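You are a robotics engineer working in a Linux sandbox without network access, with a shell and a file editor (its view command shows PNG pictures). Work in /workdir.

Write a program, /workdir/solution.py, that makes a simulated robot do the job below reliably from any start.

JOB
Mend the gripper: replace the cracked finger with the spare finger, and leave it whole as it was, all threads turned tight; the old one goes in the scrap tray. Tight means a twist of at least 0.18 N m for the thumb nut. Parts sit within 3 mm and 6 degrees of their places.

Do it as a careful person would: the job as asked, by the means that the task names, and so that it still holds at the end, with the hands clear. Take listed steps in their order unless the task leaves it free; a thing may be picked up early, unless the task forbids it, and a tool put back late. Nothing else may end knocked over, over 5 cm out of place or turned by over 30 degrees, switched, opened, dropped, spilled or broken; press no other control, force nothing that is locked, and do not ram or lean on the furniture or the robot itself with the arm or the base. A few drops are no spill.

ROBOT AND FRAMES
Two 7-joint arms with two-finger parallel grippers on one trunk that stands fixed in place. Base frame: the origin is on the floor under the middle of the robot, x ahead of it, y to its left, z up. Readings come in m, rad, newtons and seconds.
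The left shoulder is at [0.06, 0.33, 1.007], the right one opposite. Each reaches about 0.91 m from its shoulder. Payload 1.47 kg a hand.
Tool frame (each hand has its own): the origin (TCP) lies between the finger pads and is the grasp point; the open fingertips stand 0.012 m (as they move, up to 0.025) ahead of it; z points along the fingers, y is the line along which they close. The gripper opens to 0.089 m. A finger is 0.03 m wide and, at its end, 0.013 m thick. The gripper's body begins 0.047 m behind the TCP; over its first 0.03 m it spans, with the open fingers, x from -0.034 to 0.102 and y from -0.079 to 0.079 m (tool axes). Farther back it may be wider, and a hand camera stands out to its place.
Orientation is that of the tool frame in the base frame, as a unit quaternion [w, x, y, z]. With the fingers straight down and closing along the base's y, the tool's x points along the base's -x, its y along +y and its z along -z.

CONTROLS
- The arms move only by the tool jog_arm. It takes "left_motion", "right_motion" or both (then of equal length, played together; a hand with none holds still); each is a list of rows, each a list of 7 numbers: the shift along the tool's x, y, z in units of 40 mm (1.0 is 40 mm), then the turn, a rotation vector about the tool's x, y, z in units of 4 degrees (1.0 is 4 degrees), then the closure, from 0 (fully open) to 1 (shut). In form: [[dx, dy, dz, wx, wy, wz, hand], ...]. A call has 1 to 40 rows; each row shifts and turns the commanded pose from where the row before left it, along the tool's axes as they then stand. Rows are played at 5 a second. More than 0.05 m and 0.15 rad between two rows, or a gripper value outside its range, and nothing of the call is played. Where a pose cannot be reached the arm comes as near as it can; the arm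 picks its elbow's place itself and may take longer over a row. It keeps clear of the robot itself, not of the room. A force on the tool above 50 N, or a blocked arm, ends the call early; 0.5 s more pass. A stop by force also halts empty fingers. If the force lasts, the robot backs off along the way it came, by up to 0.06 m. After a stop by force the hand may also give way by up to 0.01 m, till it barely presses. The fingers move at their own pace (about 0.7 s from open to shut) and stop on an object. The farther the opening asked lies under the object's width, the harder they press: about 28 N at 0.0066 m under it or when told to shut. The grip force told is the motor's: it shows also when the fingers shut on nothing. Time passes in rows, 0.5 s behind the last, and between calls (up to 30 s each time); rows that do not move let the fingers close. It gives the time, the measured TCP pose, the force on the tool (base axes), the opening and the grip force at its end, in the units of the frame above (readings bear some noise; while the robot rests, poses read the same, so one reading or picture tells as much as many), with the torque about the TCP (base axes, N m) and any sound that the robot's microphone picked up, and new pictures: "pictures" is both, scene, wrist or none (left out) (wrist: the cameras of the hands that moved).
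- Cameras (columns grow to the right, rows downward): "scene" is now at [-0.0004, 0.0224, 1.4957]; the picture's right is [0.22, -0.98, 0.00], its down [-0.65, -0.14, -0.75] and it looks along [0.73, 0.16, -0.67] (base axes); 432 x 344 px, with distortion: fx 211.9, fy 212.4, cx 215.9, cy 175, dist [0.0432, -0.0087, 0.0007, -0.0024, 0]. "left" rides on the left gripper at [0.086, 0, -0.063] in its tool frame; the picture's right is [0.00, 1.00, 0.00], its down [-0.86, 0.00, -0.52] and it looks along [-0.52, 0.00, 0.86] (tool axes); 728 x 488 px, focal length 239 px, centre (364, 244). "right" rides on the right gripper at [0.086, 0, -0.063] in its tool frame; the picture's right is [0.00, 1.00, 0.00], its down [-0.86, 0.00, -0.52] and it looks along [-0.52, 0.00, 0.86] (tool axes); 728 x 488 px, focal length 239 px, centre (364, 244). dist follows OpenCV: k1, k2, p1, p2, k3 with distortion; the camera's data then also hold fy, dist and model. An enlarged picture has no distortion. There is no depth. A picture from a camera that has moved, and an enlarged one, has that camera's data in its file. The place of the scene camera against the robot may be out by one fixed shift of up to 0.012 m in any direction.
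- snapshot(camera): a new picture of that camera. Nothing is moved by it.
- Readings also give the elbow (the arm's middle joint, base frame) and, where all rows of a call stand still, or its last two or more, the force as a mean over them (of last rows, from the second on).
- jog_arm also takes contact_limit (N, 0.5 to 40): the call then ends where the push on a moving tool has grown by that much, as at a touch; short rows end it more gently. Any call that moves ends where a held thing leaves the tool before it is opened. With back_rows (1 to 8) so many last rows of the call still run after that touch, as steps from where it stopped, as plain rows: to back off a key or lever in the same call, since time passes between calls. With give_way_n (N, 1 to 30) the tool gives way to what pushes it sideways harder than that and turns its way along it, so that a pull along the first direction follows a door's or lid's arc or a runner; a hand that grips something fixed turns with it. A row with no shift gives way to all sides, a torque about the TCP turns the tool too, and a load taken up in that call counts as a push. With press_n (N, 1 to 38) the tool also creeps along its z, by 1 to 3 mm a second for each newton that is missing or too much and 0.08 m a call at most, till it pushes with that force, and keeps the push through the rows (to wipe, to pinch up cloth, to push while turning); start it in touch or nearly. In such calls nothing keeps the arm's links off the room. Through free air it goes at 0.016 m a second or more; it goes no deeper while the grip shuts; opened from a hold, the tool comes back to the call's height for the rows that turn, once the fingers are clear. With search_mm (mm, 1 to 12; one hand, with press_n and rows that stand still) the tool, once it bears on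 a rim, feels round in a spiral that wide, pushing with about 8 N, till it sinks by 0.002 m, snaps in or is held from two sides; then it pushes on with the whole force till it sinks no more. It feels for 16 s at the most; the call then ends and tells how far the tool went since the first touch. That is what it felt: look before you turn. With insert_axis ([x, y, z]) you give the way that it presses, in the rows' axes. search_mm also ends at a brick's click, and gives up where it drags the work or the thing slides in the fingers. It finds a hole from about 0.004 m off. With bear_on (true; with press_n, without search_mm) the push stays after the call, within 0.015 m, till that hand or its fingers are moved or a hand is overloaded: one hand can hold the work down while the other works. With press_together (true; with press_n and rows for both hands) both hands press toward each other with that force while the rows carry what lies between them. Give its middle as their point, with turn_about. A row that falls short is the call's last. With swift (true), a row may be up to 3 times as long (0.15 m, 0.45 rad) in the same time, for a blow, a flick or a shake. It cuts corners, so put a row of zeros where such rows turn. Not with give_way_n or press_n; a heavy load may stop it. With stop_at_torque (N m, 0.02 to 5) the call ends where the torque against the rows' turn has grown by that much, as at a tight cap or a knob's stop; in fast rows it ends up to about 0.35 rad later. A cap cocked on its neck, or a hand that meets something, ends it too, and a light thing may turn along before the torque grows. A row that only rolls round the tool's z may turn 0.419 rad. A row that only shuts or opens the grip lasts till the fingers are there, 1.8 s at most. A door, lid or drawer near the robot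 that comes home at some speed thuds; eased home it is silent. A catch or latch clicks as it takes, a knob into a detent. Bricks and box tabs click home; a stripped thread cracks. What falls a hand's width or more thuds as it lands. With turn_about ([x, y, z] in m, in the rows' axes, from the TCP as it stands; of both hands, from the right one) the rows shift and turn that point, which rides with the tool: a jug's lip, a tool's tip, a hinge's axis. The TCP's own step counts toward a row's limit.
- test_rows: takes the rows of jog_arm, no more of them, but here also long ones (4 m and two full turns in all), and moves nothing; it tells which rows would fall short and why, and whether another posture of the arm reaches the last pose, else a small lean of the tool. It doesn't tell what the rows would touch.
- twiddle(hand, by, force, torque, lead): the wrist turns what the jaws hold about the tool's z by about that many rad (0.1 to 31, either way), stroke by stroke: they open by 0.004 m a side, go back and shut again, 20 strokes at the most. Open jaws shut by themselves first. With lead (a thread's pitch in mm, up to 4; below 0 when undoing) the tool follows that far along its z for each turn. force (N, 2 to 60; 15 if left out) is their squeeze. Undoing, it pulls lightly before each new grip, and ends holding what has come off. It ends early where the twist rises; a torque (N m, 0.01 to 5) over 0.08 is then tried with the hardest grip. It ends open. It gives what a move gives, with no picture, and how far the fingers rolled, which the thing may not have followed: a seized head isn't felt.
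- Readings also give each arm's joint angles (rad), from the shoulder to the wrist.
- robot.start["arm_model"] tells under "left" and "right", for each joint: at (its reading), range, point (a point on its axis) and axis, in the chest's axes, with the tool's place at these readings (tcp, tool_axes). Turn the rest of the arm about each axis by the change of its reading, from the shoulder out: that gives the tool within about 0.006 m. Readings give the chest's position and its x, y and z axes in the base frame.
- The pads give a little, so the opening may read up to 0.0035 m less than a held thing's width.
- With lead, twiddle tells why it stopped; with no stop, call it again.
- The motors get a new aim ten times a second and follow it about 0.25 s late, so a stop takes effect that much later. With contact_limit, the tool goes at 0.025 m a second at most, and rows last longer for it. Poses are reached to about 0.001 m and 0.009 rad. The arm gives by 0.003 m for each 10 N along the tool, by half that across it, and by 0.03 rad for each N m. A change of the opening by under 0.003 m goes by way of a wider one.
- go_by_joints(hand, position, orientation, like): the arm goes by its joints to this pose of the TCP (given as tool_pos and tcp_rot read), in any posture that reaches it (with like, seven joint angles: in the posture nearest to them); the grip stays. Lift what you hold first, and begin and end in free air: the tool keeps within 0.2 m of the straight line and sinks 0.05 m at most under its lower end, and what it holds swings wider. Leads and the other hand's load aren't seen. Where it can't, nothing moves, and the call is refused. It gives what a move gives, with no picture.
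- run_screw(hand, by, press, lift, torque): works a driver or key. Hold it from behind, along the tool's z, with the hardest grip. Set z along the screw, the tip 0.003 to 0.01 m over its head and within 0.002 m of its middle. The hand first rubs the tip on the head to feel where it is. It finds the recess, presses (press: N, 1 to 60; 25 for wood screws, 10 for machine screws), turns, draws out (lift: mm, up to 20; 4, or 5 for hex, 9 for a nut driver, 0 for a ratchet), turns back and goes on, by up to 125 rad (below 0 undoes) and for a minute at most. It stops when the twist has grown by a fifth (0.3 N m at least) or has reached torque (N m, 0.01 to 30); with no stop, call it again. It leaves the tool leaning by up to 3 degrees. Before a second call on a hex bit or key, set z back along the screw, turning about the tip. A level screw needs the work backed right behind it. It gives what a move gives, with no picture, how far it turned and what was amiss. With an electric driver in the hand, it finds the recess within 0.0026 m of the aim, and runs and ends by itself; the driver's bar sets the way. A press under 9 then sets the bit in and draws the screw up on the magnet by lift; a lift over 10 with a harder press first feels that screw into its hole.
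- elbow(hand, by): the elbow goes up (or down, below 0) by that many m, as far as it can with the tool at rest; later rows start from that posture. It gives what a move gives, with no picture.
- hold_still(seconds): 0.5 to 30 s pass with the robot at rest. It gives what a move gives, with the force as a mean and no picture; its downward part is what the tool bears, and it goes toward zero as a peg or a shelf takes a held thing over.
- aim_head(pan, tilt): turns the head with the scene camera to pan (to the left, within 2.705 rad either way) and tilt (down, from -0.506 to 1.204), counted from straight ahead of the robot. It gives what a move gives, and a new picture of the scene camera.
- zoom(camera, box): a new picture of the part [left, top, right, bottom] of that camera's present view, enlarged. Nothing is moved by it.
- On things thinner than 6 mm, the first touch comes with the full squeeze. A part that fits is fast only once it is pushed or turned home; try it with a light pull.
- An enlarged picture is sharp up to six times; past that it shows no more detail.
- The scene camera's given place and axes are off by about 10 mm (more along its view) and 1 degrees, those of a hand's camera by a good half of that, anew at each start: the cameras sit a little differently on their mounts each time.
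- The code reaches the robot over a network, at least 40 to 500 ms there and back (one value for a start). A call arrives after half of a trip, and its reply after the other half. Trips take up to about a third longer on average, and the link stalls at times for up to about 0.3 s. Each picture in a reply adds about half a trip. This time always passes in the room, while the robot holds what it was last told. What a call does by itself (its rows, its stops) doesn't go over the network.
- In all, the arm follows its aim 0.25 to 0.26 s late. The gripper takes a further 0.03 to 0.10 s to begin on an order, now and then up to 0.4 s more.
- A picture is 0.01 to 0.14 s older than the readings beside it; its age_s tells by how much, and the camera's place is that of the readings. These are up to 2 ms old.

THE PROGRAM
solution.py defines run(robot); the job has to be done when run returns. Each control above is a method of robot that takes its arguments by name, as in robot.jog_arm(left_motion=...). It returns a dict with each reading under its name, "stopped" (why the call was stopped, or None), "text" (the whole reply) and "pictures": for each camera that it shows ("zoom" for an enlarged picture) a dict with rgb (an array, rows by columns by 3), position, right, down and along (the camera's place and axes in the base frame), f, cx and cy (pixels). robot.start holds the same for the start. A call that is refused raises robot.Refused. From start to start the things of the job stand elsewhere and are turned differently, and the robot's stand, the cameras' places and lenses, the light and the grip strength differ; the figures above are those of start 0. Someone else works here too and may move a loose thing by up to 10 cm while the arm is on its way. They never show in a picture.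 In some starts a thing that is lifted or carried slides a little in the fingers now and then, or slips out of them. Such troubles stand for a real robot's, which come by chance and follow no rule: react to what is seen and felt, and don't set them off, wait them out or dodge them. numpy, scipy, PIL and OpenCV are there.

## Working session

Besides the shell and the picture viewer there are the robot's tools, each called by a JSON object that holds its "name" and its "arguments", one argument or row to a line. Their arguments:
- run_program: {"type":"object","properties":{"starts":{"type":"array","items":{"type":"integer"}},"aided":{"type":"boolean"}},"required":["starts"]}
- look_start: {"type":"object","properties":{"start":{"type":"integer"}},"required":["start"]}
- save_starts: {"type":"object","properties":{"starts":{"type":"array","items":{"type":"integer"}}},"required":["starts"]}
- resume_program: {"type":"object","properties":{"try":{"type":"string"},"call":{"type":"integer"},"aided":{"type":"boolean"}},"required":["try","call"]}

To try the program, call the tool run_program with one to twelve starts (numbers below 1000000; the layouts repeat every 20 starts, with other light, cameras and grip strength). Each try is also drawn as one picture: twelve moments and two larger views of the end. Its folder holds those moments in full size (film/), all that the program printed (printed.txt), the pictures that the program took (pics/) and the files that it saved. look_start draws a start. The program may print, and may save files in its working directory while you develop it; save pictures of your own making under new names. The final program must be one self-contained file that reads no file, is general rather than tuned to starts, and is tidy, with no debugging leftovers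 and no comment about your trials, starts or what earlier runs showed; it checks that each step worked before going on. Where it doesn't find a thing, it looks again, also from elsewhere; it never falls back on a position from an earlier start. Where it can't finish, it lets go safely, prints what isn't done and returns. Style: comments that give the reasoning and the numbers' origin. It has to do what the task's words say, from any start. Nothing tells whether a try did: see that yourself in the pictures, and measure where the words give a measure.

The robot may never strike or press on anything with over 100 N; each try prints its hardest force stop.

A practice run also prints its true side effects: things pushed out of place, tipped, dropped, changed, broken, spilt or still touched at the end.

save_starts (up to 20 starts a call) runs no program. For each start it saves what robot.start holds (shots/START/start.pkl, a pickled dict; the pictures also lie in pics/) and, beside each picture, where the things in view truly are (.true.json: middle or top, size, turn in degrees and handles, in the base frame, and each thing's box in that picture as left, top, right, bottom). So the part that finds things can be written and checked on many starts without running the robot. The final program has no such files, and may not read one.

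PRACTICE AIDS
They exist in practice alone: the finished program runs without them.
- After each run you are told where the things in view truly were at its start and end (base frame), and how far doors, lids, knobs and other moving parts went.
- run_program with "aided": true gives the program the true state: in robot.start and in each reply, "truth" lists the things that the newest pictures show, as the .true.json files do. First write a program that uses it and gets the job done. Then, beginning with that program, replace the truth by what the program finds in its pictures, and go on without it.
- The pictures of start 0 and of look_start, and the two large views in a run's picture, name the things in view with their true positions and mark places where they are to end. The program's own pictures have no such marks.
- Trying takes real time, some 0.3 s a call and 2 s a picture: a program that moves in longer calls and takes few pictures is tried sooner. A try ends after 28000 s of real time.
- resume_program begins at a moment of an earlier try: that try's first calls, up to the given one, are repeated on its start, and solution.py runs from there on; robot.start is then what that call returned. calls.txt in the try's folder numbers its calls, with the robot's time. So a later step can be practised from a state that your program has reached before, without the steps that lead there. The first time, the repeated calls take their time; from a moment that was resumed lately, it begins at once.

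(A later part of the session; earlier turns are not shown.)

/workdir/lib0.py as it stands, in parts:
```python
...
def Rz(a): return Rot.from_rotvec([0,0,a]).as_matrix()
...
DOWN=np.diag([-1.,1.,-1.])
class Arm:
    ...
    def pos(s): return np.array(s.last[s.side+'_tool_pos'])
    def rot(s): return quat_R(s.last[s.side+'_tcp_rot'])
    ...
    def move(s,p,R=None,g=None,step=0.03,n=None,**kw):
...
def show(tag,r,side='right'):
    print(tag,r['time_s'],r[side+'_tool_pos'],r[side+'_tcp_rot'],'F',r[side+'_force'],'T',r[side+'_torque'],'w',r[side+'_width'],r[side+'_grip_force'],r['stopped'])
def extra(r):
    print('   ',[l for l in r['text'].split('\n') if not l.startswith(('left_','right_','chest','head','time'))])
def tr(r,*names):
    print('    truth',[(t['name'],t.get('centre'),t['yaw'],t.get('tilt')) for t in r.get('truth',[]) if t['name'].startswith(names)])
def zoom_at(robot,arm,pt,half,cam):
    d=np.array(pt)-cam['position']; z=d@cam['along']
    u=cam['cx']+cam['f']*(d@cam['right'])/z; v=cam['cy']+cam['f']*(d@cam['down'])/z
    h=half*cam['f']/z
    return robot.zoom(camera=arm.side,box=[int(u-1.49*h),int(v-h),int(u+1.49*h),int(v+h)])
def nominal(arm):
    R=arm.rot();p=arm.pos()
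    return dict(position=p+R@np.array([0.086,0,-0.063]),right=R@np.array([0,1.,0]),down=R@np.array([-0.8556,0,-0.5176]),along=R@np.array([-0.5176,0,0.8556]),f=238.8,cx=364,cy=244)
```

```bash
cd /workdir; cat runs/004_start0/printed.txt | cut -c1-400; ls runs/004_start0 runs/004_start0/pics | grep -v json | tr '\n' ' '; ls
```

```text
[0.6571 0.0639 0.8703] 7.9 [0.6548, 0.0643, 0.8706] [0.0, -0.001, 1.0, 0.0] F [0.4, -0.1, 0.3] T [0.02, -0.01, 0.04] w 0.0888 0.1 None
[0.6571 0.0637 0.8702] 10.4 [0.6548, 0.0643, 0.8706] [0.0, -0.001, 1.0, 0.0] F [-0.4, -1.1, 0.1] T [0.01, -0.01, 0.03] w 0.0888 0.1 None
[0.6577 0.0645 0.8696] 12.9 [0.6566, 0.0639, 0.8702] [0.0, -0.001, 1.0, 0.0] F [-1.4, -0.6, 0.7] T [0.03, -0.02, -0.04] w 0.0888 0.1 None
[0.6564 0.0637 0.87  ] 15.4 [0.6563, 0.0639, 0.8706] [0.0, -0.001, 1.0, 0.0] F [-0.2, -0.4, -0.4] T [0.02, 0.03, -0.02] w 0.0888 0.0 None
[0.6558 0.0639 0.8694] 17.9 [0.6563, 0.0639, 0.8706] [0.0, -0.001, 1.0, 0.0] F [0.5, -0.4, 0.1] T [0.0, 0.01, 0.02] w 0.0888 0.1 None
[0.6566 0.0637 0.8698] 20.4 [0.6563, 0.0639, 0.8706] [0.0, -0.001, 1.0, 0.0] F [-0.1, 0.4, -0.3] T [0.02, 0.0, 0.0] w 0.0888 0.1 None
[0.6572 0.0645 0.8699] 23.0 [0.6566, 0.0643, 0.8707] [0.0, -0.001, 1.0, 0.0] F [0.3, 0.7, -0.1] T [0.02, -0.02, -0.01] w 0.0888 0.1 None
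[0.6577 0.0637 0.8702] 25.6 [0.656, 0.0627, 0.8712] [0.0, -0.001, 1.0, 0.0] F [-0.5, -0.3, 0.1] T [-0.03, 0.0, 0.01] w 0.0888 0.1 None
[0.6597 0.0643 0.8678] 28.0 [0.6596, 0.0629, 0.8685] [0.0, -0.001, 1.0, 0.0] F [0.1, 0.5, -0.2] T [0.0, 0.01, 0.01] w 0.0888 0.0 None
[0.6542 0.0626 0.8707] 30.5 [0.6517, 0.0615, 0.8714] [0.0, -0.001, 1.0, 0.0] F [0.5, -0.2, -0.2] T [0.0, 0.03, 0.0] w 0.0888 0.0 None
[0.654  0.0634 0.8695] 33.2 [0.6525, 0.0625, 0.8717] [0.0, -0.001, 1.0, 0.0] F [-0.4, 0.9, 0.3] T [0.0, 0.01, 0.03] w 0.0888 0.1 None
[0.6586 0.0646 0.8711] 35.7 [0.6583, 0.0622, 0.8714] [0.0, -0.001, 1.0, 0.0] F [0.3, -1.1, -0.8] T [0.01, 0.02, 0.01] w 0.0888 0.1 None
[0.655  0.0636 0.8724] 38.2 [0.6548, 0.0622, 0.8728] [0.0, -0.001, 1.0, 0.0] F [0.6, 0.0, 0.0] T [0.02, -0.01, 0.0] w 0.0888 0.0 None
[0.6615 0.0602 0.8745] 40.7 [0.6611, 0.0584, 0.8753] [0.0, -0.001, 1.0, 0.0] F [-0.3, 0.0, -0.6] T [-0.01, -0.02, 0.03] w 0.0888 0.0 None
[0.661  0.0663 0.8708] 43.2 [0.6607, 0.0633, 0.8731] [0.0, -0.001, 1.0, 0.0] F [-0.2, 0.6, 0.1] T [-0.01, 0.0, -0.03] w 0.0888 0.0 None
[0.6561 0.0684 0.8759] 45.7 [0.6564, 0.0665, 0.8776] [0.0, -0.001, 1.0, 0.0] F [-0.3, 0.0, 0.6] T [-0.01, -0.02, -0.04] w 0.0888 0.1 None
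at 48.7 [0.657, 0.0625, 0.8378] [0.0, -0.001, 1.0, 0.0] F [0.1, -0.6, -0.3] T [-0.02, -0.02, -0.01] w 0.045 0.0 None
tw 114.4 [0.6563, 0.0652, 0.8406] [0.006, 0.425, 0.905, -0.002] F [1.0, 0.0, 0.8] T [0.01, 0.01, -0.02] w 0.039 0.0 None
    ['fingers rolled: -17.977', 'strokes: 6']
    truth [('thumb nut', [0.657, 0.136, 0.817], -90.0, 0), ('thumb nut', [0.657, 0.064, 0.82], -140.0, 0)]
tw 187.8 [0.6561, 0.0636, 0.8427] [0.007, 0.26, 0.965, 0.004] F [0.2, -0.4, -0.7] T [0.03, 0.01, -0.01] w 0.039 0.1 None
    ['fingers rolled: -16.057', 'strokes: 6']
    truth [('thumb nut', [0.657, 0.136, 0.817], -90.0, 0), ('thumb nut', [0.657, 0.064, 0.822], 58.0, 0)]
tw 241.6 [0.6555, 0.064, 0.8458] [-0.002, 0.71, 0.704, 0.008] F [-0.8, -0.7, 0.5] T [-0.02, 0.0, 0.0] w 0.039 0.0 it turns too hard, or the strokes slip, at about 0.41 N m
    ['fingers rolled: -7.679', 'strokes: 5', 'stopped: it turns too hard, or the strokes slip, at about 0.41 N m']
    truth [('thumb nut', [0.657, 0.136, 0.817], -90.0, 0), ('thumb nut', [0.657, 0.064, 0.823], 59.0, 0)]
tw 306.3 [0.6574, 0.0649, 0.8477] [-0.002, 0.276, 0.961, 0.006] F [0.0, 0.4, 0.2] T [0.0, 0.01, 0.0] w 0.039 0.2 None
    ['fingers rolled: -13.614', 'strokes: 5']
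    truth [('thumb nut', [0.657, 0.136, 0.817], -90.0, 0), ('thumb nut', [0.657, 0.064, 0.823], 60.0, 0)]
up 308.3 [0.656, 0.0637, 0.8862] [-0.002, 0.276, 0.961, 0.008] F [0.6, 1.0, -0.1] T [-0.03, 0.01, -0.02] w 0.026 27.9 None
    truth [('clamp collar', [0.657, 0.136, 0.804], -90.0, 0), ('clamp collar', [0.657, 0.064, 0.804], -90.0, 0), ('thumb nut', [0.657, 0.136, 0.817], -90.0, 0), ('thumb nut', [0.657, 0.063, 0.86], 60.0, 1)]
runs/004_start0: calls.txt film film.png log1.pkl pics printed.txt solution.py  runs/004_start0/pics: 000_left.png 000_right.png 000_scene.png 006_zoom.png 009_zoom.png 013_zoom.png 016_zoom.png 020_zoom.png 023_zoom.png 027_zoom.png 030_zoom.png 033_zoom.png 037_zoom.png 040_zoom.png 044_zoom.png 047_zoom.png 051_zoom.png 054_zoom.png 057_zoom.png 060_left.png 063_left.png 066_left.png 069_left.png 072_left.png 073_left.png 074_zoom.png 075_zoom.png lib0.py
pics
runs
shots
solution.py
start0
v
```

```bash
cd /workdir; cat > mont.py <<'EOF'
import sys,cv2,numpy as np
def mont(out,files,cols=2,scale=1.0):
    ims=[cv2.imread(f) if isinstance(f,str) else f for f in files]
    H=max(i.shape[0] for i in ims);W=max(i.shape[1] for i in ims)
    o=[]
    for f,i in zip(files,ims):
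        c=np.zeros((H,W,3),np.uint8);c[:i.shape[0],:i.shape[1]]=i
        if scale!=1: c=cv2.resize(c,None,fx=scale,fy=scale,interpolation=cv2.INTER_AREA)
        if isinstance(f,str): cv2.putText(c,f.split('/')[-1][:-4],(3,14),0,0.45,(255,255,0),1)
        o.append(c)
    while len(o)%cols: o.append(np.zeros_like(o[0]))
    cv2.imwrite(out,np.vstack([np.hstack(o[i:i+cols]) for i in range(0,len(o),cols)]))
if __name__=='__main__':
    mont('v/m.png',sys.argv[3:],int(sys.argv[1]),float(sys.argv[2]))
EOF
cd runs/004_start0/pics; cd /workdir; python3 mont.py 2 0.9 runs/004_start0/pics/{006_zoom,060_left,072_left,073_left,074_zoom,075_zoom}.png
```

```text
(no output)
```

View /workdir/v/m.png

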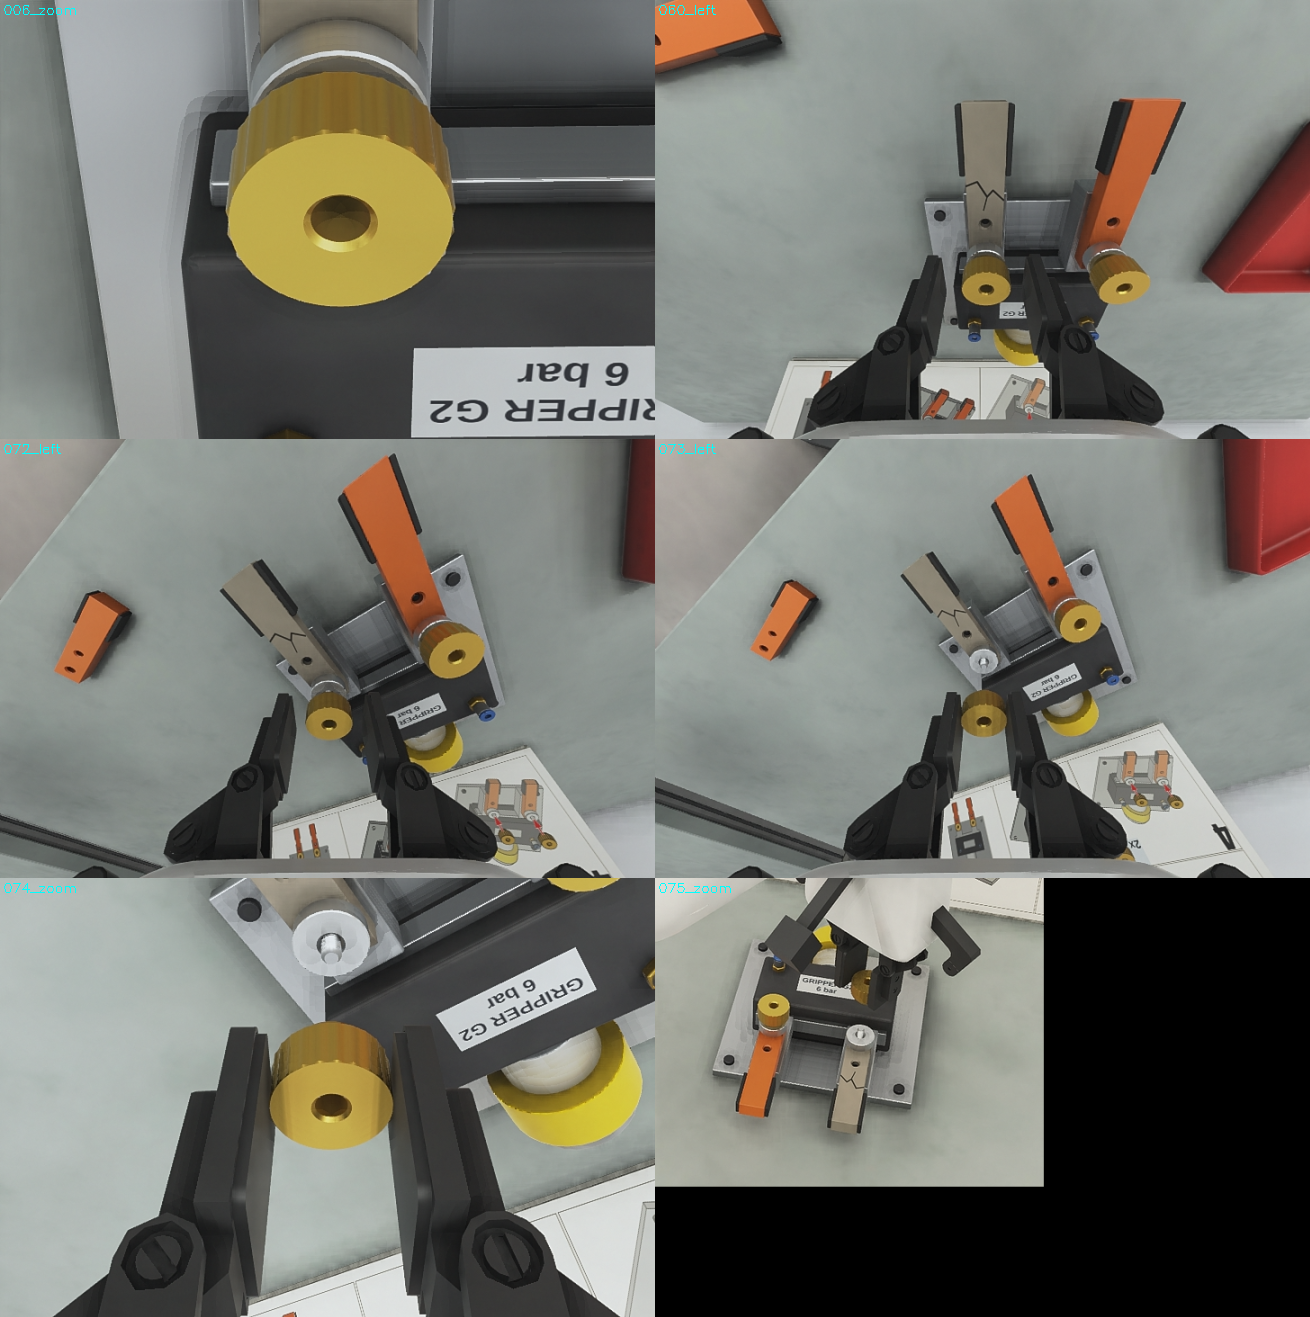

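```bash
cd /workdir; cat > vis0.py <<'EOF'
import numpy as np,cv2,json
from scipy import ndimage as ndi
def load(path):
    j=json.load(open(path+'.json')); c={k:(np.array(v) if isinstance(v,list) else v) for k,v in j.items()}
    c['rgb']=cv2.cvtColor(cv2.imread(path+'.png'),cv2.COLOR_BGR2RGB); return c
def project(cam,P):
    d=np.asarray(P)-cam['position']; z=d@cam['along']
    return np.stack([cam['cx']+cam['f']*(d@cam['right'])/z,cam['cy']+cam['f']*(d@cam['down'])/z],-1)
def ray(cam,uv):
    uv=np.asarray(uv,float)
    return ((uv[...,:1]-cam['cx'])/cam['f'])*cam['right']+((uv[...,1:]-cam['cy'])/cam['f'])*cam['down']+cam['along']
def on_plane(cam,uv,z):
    d=ray(cam,uv); return cam['position']+d*((z-cam['position'][2])/d[...,2:])
def sample(cam,P):
    uv=project(cam,P).astype(np.float32)
    return cv2.remap(cam['rgb'].astype(np.float32),uv[...,0]-0.5,uv[...,1]-0.5,cv2.INTER_LINEAR,borderValue=(np.nan,)*3)
def rectify(cam,c,half,res,z):
    n=int(half/res); g=np.arange(-n,n+1)*res
    X,Y=np.meshgrid(c[0]-g,c[1]-g,indexing='ij')
    return sample(cam,np.stack([X,Y,np.full_like(X,z)],-1))
def fit_circle(cam,c,r,span,n=90):
    c=np.array(c,float)
    for it in range(3):
        a=np.arange(n)*2*np.pi/n; u=np.stack([np.cos(a),np.sin(a),0*a],-1)
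        s=np.linspace(-span,span,61)
        prof=sample(cam,c+u[:,None]*(r+s)[None,:,None])
        g=np.linalg.norm(ndi.gaussian_filter1d(prof,1.5,axis=1,order=1),axis=2); g=np.nan_to_num(g)
        k=g[:,1:-1].argmax(1)+1; i=np.arange(n)
        den=g[i,k-1]-2*g[i,k]+g[i,k+1]; off=np.where(den<0,0.5*(g[i,k-1]-g[i,k+1])/np.minimum(den,-1e-9),0)
        e=s[k]+off*(s[1]-s[0]); w=np.ones(n)
        A=np.c_[u[:,:2],np.ones(n)]
        for _ in range(10):
            x=np.linalg.lstsq(A*w[:,None],e*w,rcond=None)[0]; res=e-A@x
            w=1/(1+(res/0.00015)**2)
        c[:2]+=x[:2]; r+=x[2]; span=max(span/2,0.0007)
    return c,r,np.mean(abs(res)<0.00015)
EOF
python3 -c "
from vis0 import *
import pickle
log=pickle.load(open('runs/004_start0/log1.pkl','rb'))
for l in log:
    p=l['pic']; rgb=p['rgb'].astype(int)
    m=(rgb[...,0]>170)&(rgb[...,1]>140)&(rgb[...,2]<110)
    vv,uu=np.nonzero(m); c=on_plane(p,[np.median(uu),np.median(vv)],0.826)
    c,r,q=fit_circle(p,c,0.0125,0.002)
    t=np.array(l['r']['left_tool_pos'])
    print((l['cmd']*1000).round(1),((t-l['cmd'])*1000).round(1),((p['position']-t)*1000).round(1),(c*1000).round(2),round(r*1000,3),round(q,2),p['along'],p['f'])
"

```

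```text
[657.1  63.9 870.3] [-2.3  0.4  0.3] [-85.5  -0.9  63.1] [657.47  64.11 826.  ] 12.15 0.84 [ 0.5171 -0.0014 -0.856 ] 1402.2
[657.1  63.7 870.2] [-2.3  0.6  0.4] [-85.5  -0.9  63.1] [657.48  64.09 826.  ] 12.155 0.84 [ 0.517  -0.0014 -0.856 ] 1402.2
[657.7  64.5 869.6] [-1.1 -0.6  0.6] [-87.3  -1.1  63.2] [655.98  64.14 826.  ] 12.11 0.87 [ 0.5164 -0.0015 -0.8564] 1387.6
[656.4  63.7 870. ] [-0.1  0.2  0.6] [-87.5  -1.3  63.1] [656.84  64.46 826.  ] 12.162 0.83 [ 5.173e-01  6.000e-04 -8.558e-01] 1387.6
[655.8  63.9 869.4] [0.5 0.  1.2] [-87.5  -1.3  63.1] [656.85  64.46 826.  ] 12.161 0.82 [ 5.173e-01  6.000e-04 -8.558e-01] 1387.6
[656.6  63.7 869.8] [-0.3  0.2  0.8] [-87.5  -1.3  63.1] [656.84  64.45 826.  ] 12.161 0.83 [ 5.173e-01  6.000e-04 -8.558e-01] 1387.6
[657.2  64.5 869.9] [-0.6 -0.2  0.8] [-87.5  -1.3  63.1] [656.9   64.46 826.  ] 12.165 0.83 [ 5.173e-01  5.000e-04 -8.558e-01] 1387.6
[657.7  63.7 870.2] [-1.7 -1.   1. ] [-85.4   0.4  61.7] [656.47  65.17 826.  ] 12.063 0.84 [ 5.169e-01  2.000e-04 -8.560e-01] 1402.2
[659.7  64.3 867.8] [-0.1 -1.4  0.7] [-88.   -0.5  62.3] [656.05  64.32 826.  ] 12.067 0.83 [ 5.17e-01  3.00e-04 -8.56e-01] 1358.4
[654.2  62.6 870.7] [-2.5 -1.1  0.7] [-83.9   1.3  65. ] [659.06  65.52 826.  ] 12.353 0.87 [ 5.173e-01 -1.000e-04 -8.558e-01] 1421.4
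[654.   63.4 869.5] [-1.5 -0.9  2.2] [-86.   -0.8  61.5] [656.66  64.36 826.  ] 12.16 0.82 [ 5.159e-01  1.000e-04 -8.567e-01] 1421.4
[658.6  64.6 871.1] [-0.3 -2.4  0.3] [-86.7  -0.4  63.7] [658.13  63.69 826.  ] 12.256 0.8 [ 0.5164  0.001  -0.8563] 1387.6
[655.   63.6 872.4] [-0.2 -1.4  0.4] [-86.2  -1.4  64.3] [658.12  63.23 826.  ] 12.273 0.86 [ 5.169e-01  2.000e-04 -8.560e-01] 1413.6
[661.5  60.2 874.5] [-0.4 -1.8  0.8] [-87.3  -1.1  63. ] [657.65  63.61 826.  ] 12.274 0.9 [ 5.171e-01  7.000e-04 -8.560e-01] 1404.3
[661.   66.3 870.8] [-0.3 -3.   2.3] [-88.2  -0.7  63.5] [656.98  63.29 826.  ] 12.363 0.84 [ 0.5159 -0.0015 -0.8567] 1387.6
[656.1  68.4 875.9] [ 0.3 -1.9  1.7] [-87.4  -1.2  62.5] [657.73  64.13 826.  ] 12.239 0.9 [ 5.172e-01 -2.000e-04 -8.559e-01] 1456.9
```

```bash
cd /workdir; python3 -c "
from vis0 import *
from lib0 import *
import pickle
log=pickle.load(open('runs/004_start0/log1.pkl','rb'))
am=pickle.load(open('shots/0/start.pkl','rb')).get('arm_model')
for l in log:
    p=dict(l['pic']); rgb=p['rgb'].astype(int)
    p['position']=l['cmd']+DOWN@np.array([0.086,0,-0.063]); p['right']=np.array([0,1.,0]);p['down']=DOWN@np.array([-0.856,0,-0.517]);p['along']=DOWN@np.array([-0.517,0,0.856])
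    m=(rgb[...,0]>170)&(rgb[...,1]>140)&(rgb[...,2]<110)
    vv,uu=np.nonzero(m); c=on_plane(p,[np.median(uu),np.median(vv)],0.826)
    c,r,q=fit_circle(p,c,0.0125,0.002)
    # scale to r=12.2
    d=c-p['position']; c2=p['position']+d*0.0122/r
    print((l['cmd']*1000).round(1),(c*1000).round(2),round(r*1000,3),(c2*1000).round(2),l['r']['left_joint angles'])
"

```

```text
[657.1  63.9 870.3] [658.92  64.79 826.  ] 12.104 [659.61  64.79 825.15] [0.864, 0.845, -0.705, 1.262, 0.541, 1.223, -2.993]
[657.1  63.7 870.2] [658.81  64.55 826.  ] 12.095 [659.57  64.56 825.07] [0.864, 0.845, -0.705, 1.262, 0.543, 1.223, -2.993]
[657.7  64.5 869.6] [657.86  66.   826.  ] 12.041 [658.99  66.02 824.59] [0.86, 0.85, -0.703, 1.251, 0.543, 1.229, -2.991]
[656.4  63.7 870. ] [657.8   65.41 826.  ] 12.078 [658.68  65.43 824.92] [0.862, 0.846, -0.703, 1.257, 0.541, 1.225, -2.991]
[655.8  63.9 869.4] [656.74  65.61 826.  ] 12.005 [658.15  65.64 824.28] [0.862, 0.846, -0.703, 1.257, 0.541, 1.225, -2.991]
[656.6  63.7 869.8] [657.92  65.45 826.  ] 12.058 [658.95  65.47 824.74] [0.862, 0.846, -0.703, 1.257, 0.541, 1.225, -2.991]
[657.2  64.5 869.9] [658.24  65.87 826.  ] 12.06 [659.24  65.88 824.76] [0.862, 0.846, -0.703, 1.257, 0.541, 1.225, -2.991]
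[657.7  63.7 870.2] [657.79  65.71 826.  ] 12.095 [658.54  65.73 825.07] [0.857, 0.852, -0.702, 1.246, 0.541, 1.229, -2.99]
[659.7  64.3 867.8] [658.14  66.14 826.  ] 12.063 [659.1   66.16 824.81] [0.852, 0.859, -0.698, 1.239, 0.543, 1.229, -2.99]
[654.2  62.6 870.7] [657.17  65.29 826.  ] 12.04 [658.35  65.33 824.57] [0.883, 0.85, -0.733, 1.264, 0.564, 1.232, -3.0]
[654.   63.4 869.5] [657.8   65.97 826.  ] 12.104 [658.51  65.99 825.16] [0.885, 0.85, -0.733, 1.269, 0.564, 1.227, -3.0]
[658.6  64.6 871.1] [658.45  66.36 826.  ] 12.148 [658.82  66.37 825.54] [0.869, 0.862, -0.728, 1.241, 0.564, 1.239, -3.0]
[655.   63.6 872.4] [657.17  65.97 826.  ] 12.081 [658.03  66.   824.93] [0.878, 0.852, -0.73, 1.255, 0.56, 1.236, -2.998]
[661.5  60.2 874.5] [658.76  66.39 826.  ] 12.189 [658.83  66.4  825.9 ] [0.857, 0.874, -0.719, 1.204, 0.56, 1.257, -2.988]
[661.   66.3 870.8] [657.6   67.24 826.  ] 12.066 [658.51  67.25 824.81] [0.855, 0.867, -0.719, 1.223, 0.56, 1.244, -2.998]
[656.1  68.4 875.9] [657.8   67.22 826.  ] 12.106 [658.48  67.21 825.12] [0.871, 0.841, -0.726, 1.258, 0.552, 1.239, -3.0]
```

```bash
cd /workdir; tail -14 runs/004_start0/calls.txt; cat lib0.py > solution.py; cat >> solution.py <<'EOF'
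def run(robot):
    print([l for l in robot.start['text'].split('\n') if 'allow' in l])
    for i in range(8):
        r=robot.twiddle(hand='left',by=-1.5,lead=-1.0); show('tw',r,'left'); extra(r)
        s=robot.snapshot(camera='left'); tr(s,'thumb')
        if r['left_grip_force']>3: break
    r=robot.jog_arm(left_motion=[[0,0,0,0,0,0,1]]*2); show('grip',r,'left')
    for i in range(8):
        r=robot.jog_arm(left_motion=[[0,0,-0.025,0,0,0,1]],pictures='wrist'); show('up',r,'left');tr(r,'thumb')
EOF
```

```text
50 45.9 s zoom
51 47.6 s jog_arm
52 48.7 s jog_arm
53 114.4 s twiddle
54 114.6 s snapshot
55 187.8 s twiddle
56 188.0 s snapshot
57 241.6 s twiddle
58 241.8 s snapshot
59 306.3 s twiddle
60 306.5 s snapshot
61 308.3 s jog_arm
62 308.6 s zoom
63 308.9 s zoom
```

{"name": "resume_program", "arguments": {
  "try": "004_start0",
  "call": 55,
  "aided": true
}}

```text
start 0: the program ran to its end; ended at 329 s after 25 calls; force stops 0; side effects: gr nut r is still touched; picture: runs/005_start0/film.png
truly, at the start (base frame, m): orange finger middle [0.62, 0.136, 0.794], turned -90.0 degrees; spare finger middle [0.541, -0.102, 0.746], turned -169.0 degrees; clamp collar middle [0.657, 0.064, 0.804], turned -90.0 degrees; thumb nut middle [0.657, 0.136, 0.817], turned -90.0 degrees; thumb nut middle [0.657, 0.064, 0.817], turned -90.0 degrees; cracked finger middle [0.62, 0.064, 0.794], turned -90.0 degrees; scrap tray top [0.66, 0.34, 0.744], turned 90.0 degrees; scrap tray middle [0.66, 0.34, 0.754], turned -90.0 degrees
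truly, at the end (base frame, m): orange finger middle [0.62, 0.136, 0.794], turned -90.0 degrees; clamp collar middle [0.657, 0.136, 0.804], turned -90.0 degrees; spare finger middle [0.541, -0.102, 0.746], turned -169.0 degrees; clamp collar middle [0.657, 0.064, 0.804], turned -90.0 degrees; thumb nut middle [0.657, 0.136, 0.817], turned -90.0 degrees; thumb nut middle [0.657, 0.065, 0.831], turned 27.0 degrees; cracked finger middle [0.62, 0.064, 0.794], turned -90.0 degrees; scrap tray top [0.66, 0.34, 0.744], turned 90.0 degrees; scrap tray middle [0.66, 0.34, 0.754], turned -90.0 degrees; leaflet middle [1.004, -0.013, 0.873], turned -91.0 degrees
32, 0.8462] [-0.006, 0.698, 0.716, -0.007] F [0.0, -1.0, -0.2] T [0.0, 0.03, -0.02] w 0.039 0.0 None
    ['fingers rolled: -1.501', 'strokes: 2']
    truth [('thumb nut', [0.657, 0.136, 0.817], -90.0, 0), ('thumb nut', [0.657, 0.064, 0.823], -59.0, 0)]
tw 319.1 [0.6559, 0.0654, 0.8453] [-0.005, 0.517, 0.856, -0.004] F [0.5, 0.4, 0.0] T [0.03, 0.0, 0.03] w 0.0399 0.0 None
    ['fingers rolled: -1.501', 'strokes: 2']
    truth [('thumb nut', [0.657, 0.136, 0.817], -90.0, 0), ('thumb nut', [0.657, 0.065, 0.823], 27.0, 0)]
grip 320.8 [0.6559, 0.0654, 0.8453] [-0.005, 0.517, 0.856, -0.004] F [0.4, -1.0, 0.2] T [0.0, -0.01, -0.01] w 0.0261 27.7 None
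up 321.7 [0.6557, 0.0654, 0.8458] [-0.005, 0.517, 0.856, -0.004] F [-0.4, -0.5, -0.5] T [-0.02, -0.01, -0.01] w 0.0261 27.5 None
    truth [('thumb nut', [0.657, 0.136, 0.817], -90.0, 0), ('thumb nut', [0.657, 0.065, 0.823], 27.0, 0)]
up 322.7 [0.6568, 0.0649, 0.8488] [-0.004, 0.517, 0.856, -0.005] F [0.2, -0.3, -0.6] T [0.01, 0.03, -0.05] w 0.0261 28.0 None
    truth [('thumb nut', [0.657, 0.136, 0.817], -90.0, 0), ('thumb nut', [0.657, 0.065, 0.826], 27.0, 0)]
up 323.8 [0.6567, 0.065, 0.8492] [-0.005, 0.517, 0.856, -0.004] F [0.1, 0.0, -0.8] T [-0.02, 0.01, 0.04] w 0.0261 27.9 None
    truth [('thumb nut', [0.657, 0.136, 0.817], -90.0, 0), ('thumb nut', [0.657, 0.065, 0.826], 27.0, 0)]
up 324.8 [0.6577, 0.065, 0.8508] [-0.005, 0.517, 0.856, -0.004] F [0.3, 0.7, -1.6] T [0.02, 0.02, 0.01] w 0.0261 27.7 None
    truth [('thumb nut', [0.657, 0.136, 0.817], -90.0, 0), ('thumb nut', [0.657, 0.065, 0.827], 27.0, 0)]
up 325.9 [0.6573, 0.0647, 0.8507] [-0.005, 0.517, 0.856, -0.004] F [-0.2, -0.6, 0.2] T [0.02, 0.01, 0.0] w 0.0261 28.1 None
    truth [('thumb nut', [0.657, 0.136, 0.817], -90.0, 0), ('thumb nut', [0.657, 0.065, 0.828], 27.0, 0)]
up 326.9 [0.6576, 0.0645, 0.8515] [-0.005, 0.517, 0.856, -0.004] F [0.0, -1.3, -0.1] T [0.01, -0.01, 0.01] w 0.0261 28.3 None
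    truth [('thumb nut', [0.657, 0.136, 0.817], -90.0, 0), ('thumb nut', [0.657, 0.065, 0.829], 27.0, 0)]
up 328.0 [0.6567, 0.0647, 0.8529] [-0.005, 0.517, 0.856, -0.004] F [-0.2, -0.8, -1.1] T [0.03, -0.01, 0.0] w 0.0261 27.6 None
    truth [('thumb nut', [0.657, 0.136, 0.817], -90.0, 0), ('thumb nut', [0.657, 0.065, 0.83], 27.0, 0)]
up 329.0 [0.6567, 0.0641, 0.8535] [-0.005, 0.517, 0.856, -0.004] F [0.3, 0.5, -1.0] T [0.0, 0.0, -0.01] w 0.0261 27.7 None
    truth [('thumb nut', [0.657, 0.136, 0.817], -90.0, 0), ('thumb nut', [0.657, 0.065, 0.831], 27.0, 0)]
```

```bash
cd /workdir; cat $(ls -d runs/* | tail -1)/printed.txt | cut -c1-400 | sed "s/('thumb nut', \[0.657, 0.136, 0.817\], -90.0, 0), //"
```

```text
[]
tw 205.1 [0.6581, 0.065, 0.843] [-0.005, 0.535, 0.845, 0.002] F [-0.3, -0.7, -0.5] T [-0.01, -0.03, -0.01] w 0.0398 0.0 None
    ['fingers rolled: -1.501', 'strokes: 2']
    truth [('thumb nut', [0.657, 0.064, 0.823], 144.0, 0)]
tw 218.5 [0.6558, 0.0645, 0.8443] [-0.004, 0.332, 0.943, 0.0] F [1.0, 0.5, 0.6] T [0.0, 0.02, -0.01] w 0.0398 0.0 None
    ['fingers rolled: -1.501', 'strokes: 2']
    truth [('thumb nut', [0.657, 0.064, 0.823], -130.0, 0)]
tw 238.6 [0.6568, 0.0645, 0.8452] [-0.005, 0.593, 0.805, -0.003] F [0.0, 0.9, 0.1] T [0.02, -0.01, 0.02] w 0.039 0.0 None
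    ['fingers rolled: -1.501', 'strokes: 2']
    truth [('thumb nut', [0.657, 0.064, 0.823], -43.0, 0)]
tw 252.0 [0.6569, 0.065, 0.8442] [-0.005, 0.398, 0.917, -0.002] F [-0.4, 0.7, 0.9] T [0.0, 0.0, 0.03] w 0.039 0.1 None
    ['fingers rolled: -1.501', 'strokes: 2']
    truth [('thumb nut', [0.657, 0.065, 0.823], 42.0, 0)]
tw 272.1 [0.6573, 0.0653, 0.8443] [-0.005, 0.647, 0.762, -0.004] F [0.2, -0.8, -0.5] T [-0.02, -0.02, 0.01] w 0.039 0.0 None
    ['fingers rolled: -1.501', 'strokes: 2']
    truth [('thumb nut', [0.657, 0.065, 0.823], 128.0, 0)]
tw 285.9 [0.6571, 0.0651, 0.8443] [-0.007, 0.458, 0.889, -0.003] F [0.0, 0.0, 0.1] T [0.03, -0.04, 0.01] w 0.039 0.0 None
    ['fingers rolled: -1.501', 'strokes: 2']
    truth [('thumb nut', [0.657, 0.064, 0.823], -147.0, 0)]
tw 305.6 [0.6567, 0.0632, 0.8462] [-0.006, 0.698, 0.716, -0.007] F [0.0, -1.0, -0.2] T [0.0, 0.03, -0.02] w 0.039 0.0 None
    ['fingers rolled: -1.501', 'strokes: 2']
    truth [('thumb nut', [0.657, 0.064, 0.823], -59.0, 0)]
tw 319.1 [0.6559, 0.0654, 0.8453] [-0.005, 0.517, 0.856, -0.004] F [0.5, 0.4, 0.0] T [0.03, 0.0, 0.03] w 0.0399 0.0 None
    ['fingers rolled: -1.501', 'strokes: 2']
    truth [('thumb nut', [0.657, 0.065, 0.823], 27.0, 0)]
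grip 320.8 [0.6559, 0.0654, 0.8453] [-0.005, 0.517, 0.856, -0.004] F [0.4, -1.0, 0.2] T [0.0, -0.01, -0.01] w 0.0261 27.7 None
up 321.7 [0.6557, 0.0654, 0.8458] [-0.005, 0.517, 0.856, -0.004] F [-0.4, -0.5, -0.5] T [-0.02, -0.01, -0.01] w 0.0261 27.5 None
    truth [('thumb nut', [0.657, 0.065, 0.823], 27.0, 0)]
up 322.7 [0.6568, 0.0649, 0.8488] [-0.004, 0.517, 0.856, -0.005] F [0.2, -0.3, -0.6] T [0.01, 0.03, -0.05] w 0.0261 28.0 None
    truth [('thumb nut', [0.657, 0.065, 0.826], 27.0, 0)]
up 323.8 [0.6567, 0.065, 0.8492] [-0.005, 0.517, 0.856, -0.004] F [0.1, 0.0, -0.8] T [-0.02, 0.01, 0.04] w 0.0261 27.9 None
    truth [('thumb nut', [0.657, 0.065, 0.826], 27.0, 0)]
up 324.8 [0.6577, 0.065, 0.8508] [-0.005, 0.517, 0.856, -0.004] F [0.3, 0.7, -1.6] T [0.02, 0.02, 0.01] w 0.0261 27.7 None
    truth [('thumb nut', [0.657, 0.065, 0.827], 27.0, 0)]
up 325.9 [0.6573, 0.0647, 0.8507] [-0.005, 0.517, 0.856, -0.004] F [-0.2, -0.6, 0.2] T [0.02, 0.01, 0.0] w 0.0261 28.1 None
    truth [('thumb nut', [0.657, 0.065, 0.828], 27.0, 0)]
up 326.9 [0.6576, 0.0645, 0.8515] [-0.005, 0.517, 0.856, -0.004] F [0.0, -1.3, -0.1] T [0.01, -0.01, 0.01] w 0.0261 28.3 None
    truth [('thumb nut', [0.657, 0.065, 0.829], 27.0, 0)]
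up 328.0 [0.6567, 0.0647, 0.8529] [-0.005, 0.517, 0.856, -0.004] F [-0.2, -0.8, -1.1] T [0.03, -0.01, 0.0] w 0.0261 27.6 None
    truth [('thumb nut', [0.657, 0.065, 0.83], 27.0, 0)]
up 329.0 [0.6567, 0.0641, 0.8535] [-0.005, 0.517, 0.856, -0.004] F [0.3, 0.5, -1.0] T [0.0, 0.0, -0.01] w 0.0261 27.7 None
    truth [('thumb nut', [0.657, 0.065, 0.831], 27.0, 0)]
```

```bash
cd /workdir; cat >> lib0.py <<'EOF'
def sync(a,r=None):
    if r is not None: a.last=r
    a.p=a.pos(); a.R=a.rot()
def G(w): return float(np.clip(1-w/0.0889,0,1))
EOF
cat lib0.py > solution.py; cat >> solution.py <<'EOF'
def run(robot):
    L=Arm(robot,'left'); R=Arm(robot,'right'); L.g=1
    def zz(pt,half,a=None):
        a=a or L
        return zoom_at(robot,a,pt,half,nominal(a))
    r=L.move([0.57,0.21,0.886],DOWN); 
    r=L.move([0.57,0.21,0.785],DOWN); show('over',r,'left')
    r=L.move([0.57,0.21,0.770],DOWN,step=0.001,contact_limit=3); show('down',r,'left'); sync(L)
    r=L.move(L.p,DOWN,g=G(0.045),n=3,pictures='wrist'); tr(r,'thumb')
    r=L.move([0.57,0.21,0.81],DOWN); zz([0.57,0.21,0.75],0.022)
    r=L.move([0.57,0.21,0.88],DOWN)
    r=L.move([0.657,0.064,0.88],DOWN)
    r=L.move([0.657,0.064,0.85],DOWN); zz([0.657,0.064,0.805],0.024)
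    r=L.move([0.657,0.064,0.826],DOWN,g=G(0.04),step=0.004,contact_limit=4); show('at collar',r,'left'); sync(L)
    r=L.move(L.p,DOWN,g=1,n=4); show('grip',r,'left'); 
    r=L.move([0.657,0.064,0.85],DOWN,step=0.004,contact_limit=8,pictures='wrist'); show('lift',r,'left'); tr(r,'clamp'); sync(L)
    zz([0.657,0.064,0.818],0.026)
    r=L.move([0.657,0.064,0.88],DOWN)
    r=L.move([0.52,0.21,0.88],DOWN)
    r=L.move([0.52,0.21,0.775],DOWN)
    r=L.move([0.52,0.21,0.760],DOWN,step=0.001,contact_limit=3); show('down',r,'left'); sync(L)
    r=L.move(L.p,DOWN,g=G(0.045),n=3,pictures='wrist'); tr(r,'clamp')
    r=L.move([0.52,0.21,0.80],DOWN); zz([0.52,0.21,0.745],0.022)
    r=L.move([0.52,0.21,0.88],DOWN)
    r=L.move([0.628,0.064,0.88],DOWN)
    r=L.move([0.628,0.064,0.85],DOWN); zz([0.645,0.064,0.80],0.035)
    r=L.move([0.628,0.064,0.816],DOWN,g=G(0.04),step=0.004,contact_limit=4); show('at finger',r,'left'); sync(L)
    r=L.move(L.p,DOWN,g=1,n=4); show('grip',r,'left'); zz([0.645,0.064,0.80],0.025)
    r=L.move([0.628,0.064,0.86],DOWN,step=0.004,contact_limit=8,pictures='wrist'); show('lift',r,'left'); tr(r,'crack'); sync(L)
    r=L.move([0.628,0.064,0.88],DOWN)
    r=L.move([0.668,0.34,0.88],DOWN,pictures='wrist')
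    r=L.move([0.668,0.34,0.785],DOWN)
    r=L.move([0.668,0.34,0.765],DOWN,step=0.001,contact_limit=3); show('down',r,'left'); sync(L)
    r=L.move(L.p,DOWN,g=G(0.04),n=3,pictures='wrist'); tr(r,'crack')
    r=L.move([0.668,0.34,0.88],DOWN,pictures='wrist')
    r=L.move([0.657,0.064,0.88],DOWN)
    r=L.move([0.657,0.064,0.85],DOWN); zz([0.645,0.064,0.80],0.03)
    r=L.move([0.657,0.064,0.88],DOWN)
    r=L.move([0.657,0.064,0.88],Rz(-1.2)@DOWN)
    r=L.move([0.657,0.04,0.845],Rz(-1.2)@DOWN); zz([0.645,0.064,0.80],0.03)
    r=L.move([0.657,0.04,0.9],Rz(-1.2)@DOWN)
    r=L.move([0.45,0.35,1.0],DOWN)
    robot.zoom(camera='scene',box=[200,170,272,228])
EOF
```

```text
(no output)
```

{"name": "resume_program", "arguments": {
  "try": "004_start0",
  "call": 61,
  "aided": true
}}

```text
start 0: the program ran to its end; ended at 332 s after 45 calls; force stops 0; side effects: none; picture: runs/006_start0/film.png
truly, at the start (base frame, m): orange finger middle [0.62, 0.136, 0.794], turned -90.0 degrees; spare finger middle [0.541, -0.102, 0.746], turned -169.0 degrees; clamp collar middle [0.657, 0.064, 0.804], turned -90.0 degrees; thumb nut middle [0.657, 0.136, 0.817], turned -90.0 degrees; thumb nut middle [0.657, 0.064, 0.817], turned -90.0 degrees; cracked finger middle [0.62, 0.064, 0.794], turned -90.0 degrees; scrap tray top [0.66, 0.34, 0.744], turned 90.0 degrees; scrap tray middle [0.66, 0.34, 0.754], turned -90.0 degrees
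truly, at the end (base frame, m): orange finger middle [0.62, 0.136, 0.794], turned -90.0 degrees; clamp collar middle [0.657, 0.136, 0.804], turned -90.0 degrees; spare finger middle [0.541, -0.102, 0.746], turned -169.0 degrees; clamp collar middle [0.518, 0.211, 0.744], turned -90.0 degrees; thumb nut middle [0.657, 0.136, 0.817], turned -90.0 degrees; thumb nut middle [0.573, 0.209, 0.749], turned 149.0 degrees; cracked finger middle [0.661, 0.34, 0.75], turned -90.0 degrees; scrap tray top [0.66, 0.34, 0.744], turned 90.0 degrees; scrap tray middle [0.66, 0.34, 0.754], turned -90.0 degrees
he force on the tool changed by as much as was asked; the commanded pose now lies on the row's line, as far along as the tool got
down 265.9 [0.5732, 0.2095, 0.7785] [0.002, 0.002, 1.0, 0.001] F [-0.6, -1.6, 0.1] T [0.01, -0.01, 0.01] w 0.0256 27.9 stopped in row 11 (left hand): the force on the tool changed by as much as was asked; the commanded pose now lies on the row's line, as far along as the tool got
    truth [('thumb nut', [0.657, 0.136, 0.817], -90.0, 0), ('thumb nut', [0.573, 0.209, 0.749], 149.0, 0)]
at collar 276.1 [0.6567, 0.0636, 0.8264] [0.001, -0.001, 1.0, -0.002] F [-0.4, 0.1, -0.3] T [-0.01, -0.02, 0.0] w 0.0401 0.1 None
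grip 277.6 [0.6568, 0.0635, 0.8266] [0.0, -0.001, 1.0, 0.003] F [0.0, -1.1, 0.0] T [0.0, -0.02, -0.03] w 0.0228 28.3 None
lift 279.5 [0.659, 0.0645, 0.8498] [0.0, -0.001, 1.0, 0.003] F [0.5, 0.2, -0.4] T [0.0, 0.0, 0.01] w 0.0228 27.3 None
    truth [('clamp collar', [0.657, 0.136, 0.804], -90.0, 0), ('clamp collar', [0.658, 0.065, 0.828], -90.0, 0)]
STOP stopped in row 12 (left hand): the force on the tool changed by as much as was asked; the commanded pose now lies on the row's line, as far along as the tool got
down 288.0 [0.5192, 0.2094, 0.7661] [-0.003, -0.001, 1.0, -0.001] F [-0.1, -0.4, 0.7] T [0.0, -0.01, -0.03] w 0.0228 28.3 stopped in row 12 (left hand): the force on the tool changed by as much as was asked; the commanded pose now lies on the row's line, as far along as the tool got
    truth [('clamp collar', [0.657, 0.136, 0.804], -90.0, 0), ('clamp collar', [0.518, 0.211, 0.744], -90.0, 0)]
at finger 298.4 [0.6247, 0.0643, 0.8159] [0.0, 0.002, 1.0, 0.001] F [-0.2, -0.5, 0.5] T [-0.03, 0.02, -0.02] w 0.0402 0.0 None
grip 300.0 [0.6268, 0.0642, 0.8163] [0.0, 0.002, 1.0, 0.0] F [-1.9, -0.2, -0.3] T [0.02, 0.03, 0.02] w 0.0198 28.3 None
lift 303.4 [0.6301, 0.065, 0.8602] [0.0, 0.002, 1.0, 0.001] F [-0.2, 0.1, -0.9] T [0.02, 0.03, -0.01] w 0.0198 27.9 None
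    truth [('cracked finger', [0.625, 0.065, 0.839], -90.0, 2)]
STOP stopped in row 14 (left hand): the force on the tool changed by as much as was asked; the commanded pose now lies on the row's line, as far along as the tool got
down 313.8 [0.667, 0.3401, 0.7736] [0.0, -0.002, 1.0, 0.0] F [0.2, 1.4, 0.3] T [0.01, 0.0, -0.02] w 0.0198 27.9 stopped in row 14 (left hand): the force on the tool changed by as much as was asked; the commanded pose now lies on the row's line, as far along as the tool got
    truth [('cracked finger', [0.661, 0.34, 0.75], -90.0, 0)]
```

```bash
cd /workdir; D=$(ls -d runs/* | tail -1); python3 mont.py 3 0.75 $D/pics/*zoom.png; head -c 1200 $D/printed.txt
```

```text
over 263.1 [0.5724, 0.2105, 0.7858] [0.002, 0.002, 1.0, 0.001] F [0.3, 0.3, 0.2] T [0.0, 0.02, -0.01] w 0.0256 28.4 None
STOP stopped in row 11 (left hand): the force on the tool changed by as much as was asked; the commanded pose now lies on the row's line, as far along as the tool got
down 265.9 [0.5732, 0.2095, 0.7785] [0.002, 0.002, 1.0, 0.001] F [-0.6, -1.6, 0.1] T [0.01, -0.01, 0.01] w 0.0256 27.9 stopped in row 11 (left hand): the force on the tool changed by as much as was asked; the commanded pose now lies on the row's line, as far along as the tool got
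    truth [('thumb nut', [0.657, 0.136, 0.817], -90.0, 0), ('thumb nut', [0.573, 0.209, 0.749], 149.0, 0)]
at collar 276.1 [0.6567, 0.0636, 0.8264] [0.001, -0.001, 1.0, -0.002] F [-0.4, 0.1, -0.3] T [-0.01, -0.02, 0.0] w 0.0401 0.1 None
grip 277.6 [0.6568, 0.0635, 0.8266] [0.0, -0.001, 1.0, 0.003] F [0.0, -1.1, 0.0] T [0.0, -0.02, -0.03] w 0.0228 28.3 None
lift 279.5 [0.659, 0.0645, 0.8498] [0.0, -0.001, 1.0, 0.003] F [0.5, 0.2, -0.4] T [0.0, 0.0, 0.01] w 0.0228 27.3 None
    truth [('clamp collar', [0.657, 0.136, 0.804], -90.0, 0), ('clamp collar', [0.658, 0.065, 0.828], -90.0, 0)]
STOP stopped in row 12 (left hand): the f
```

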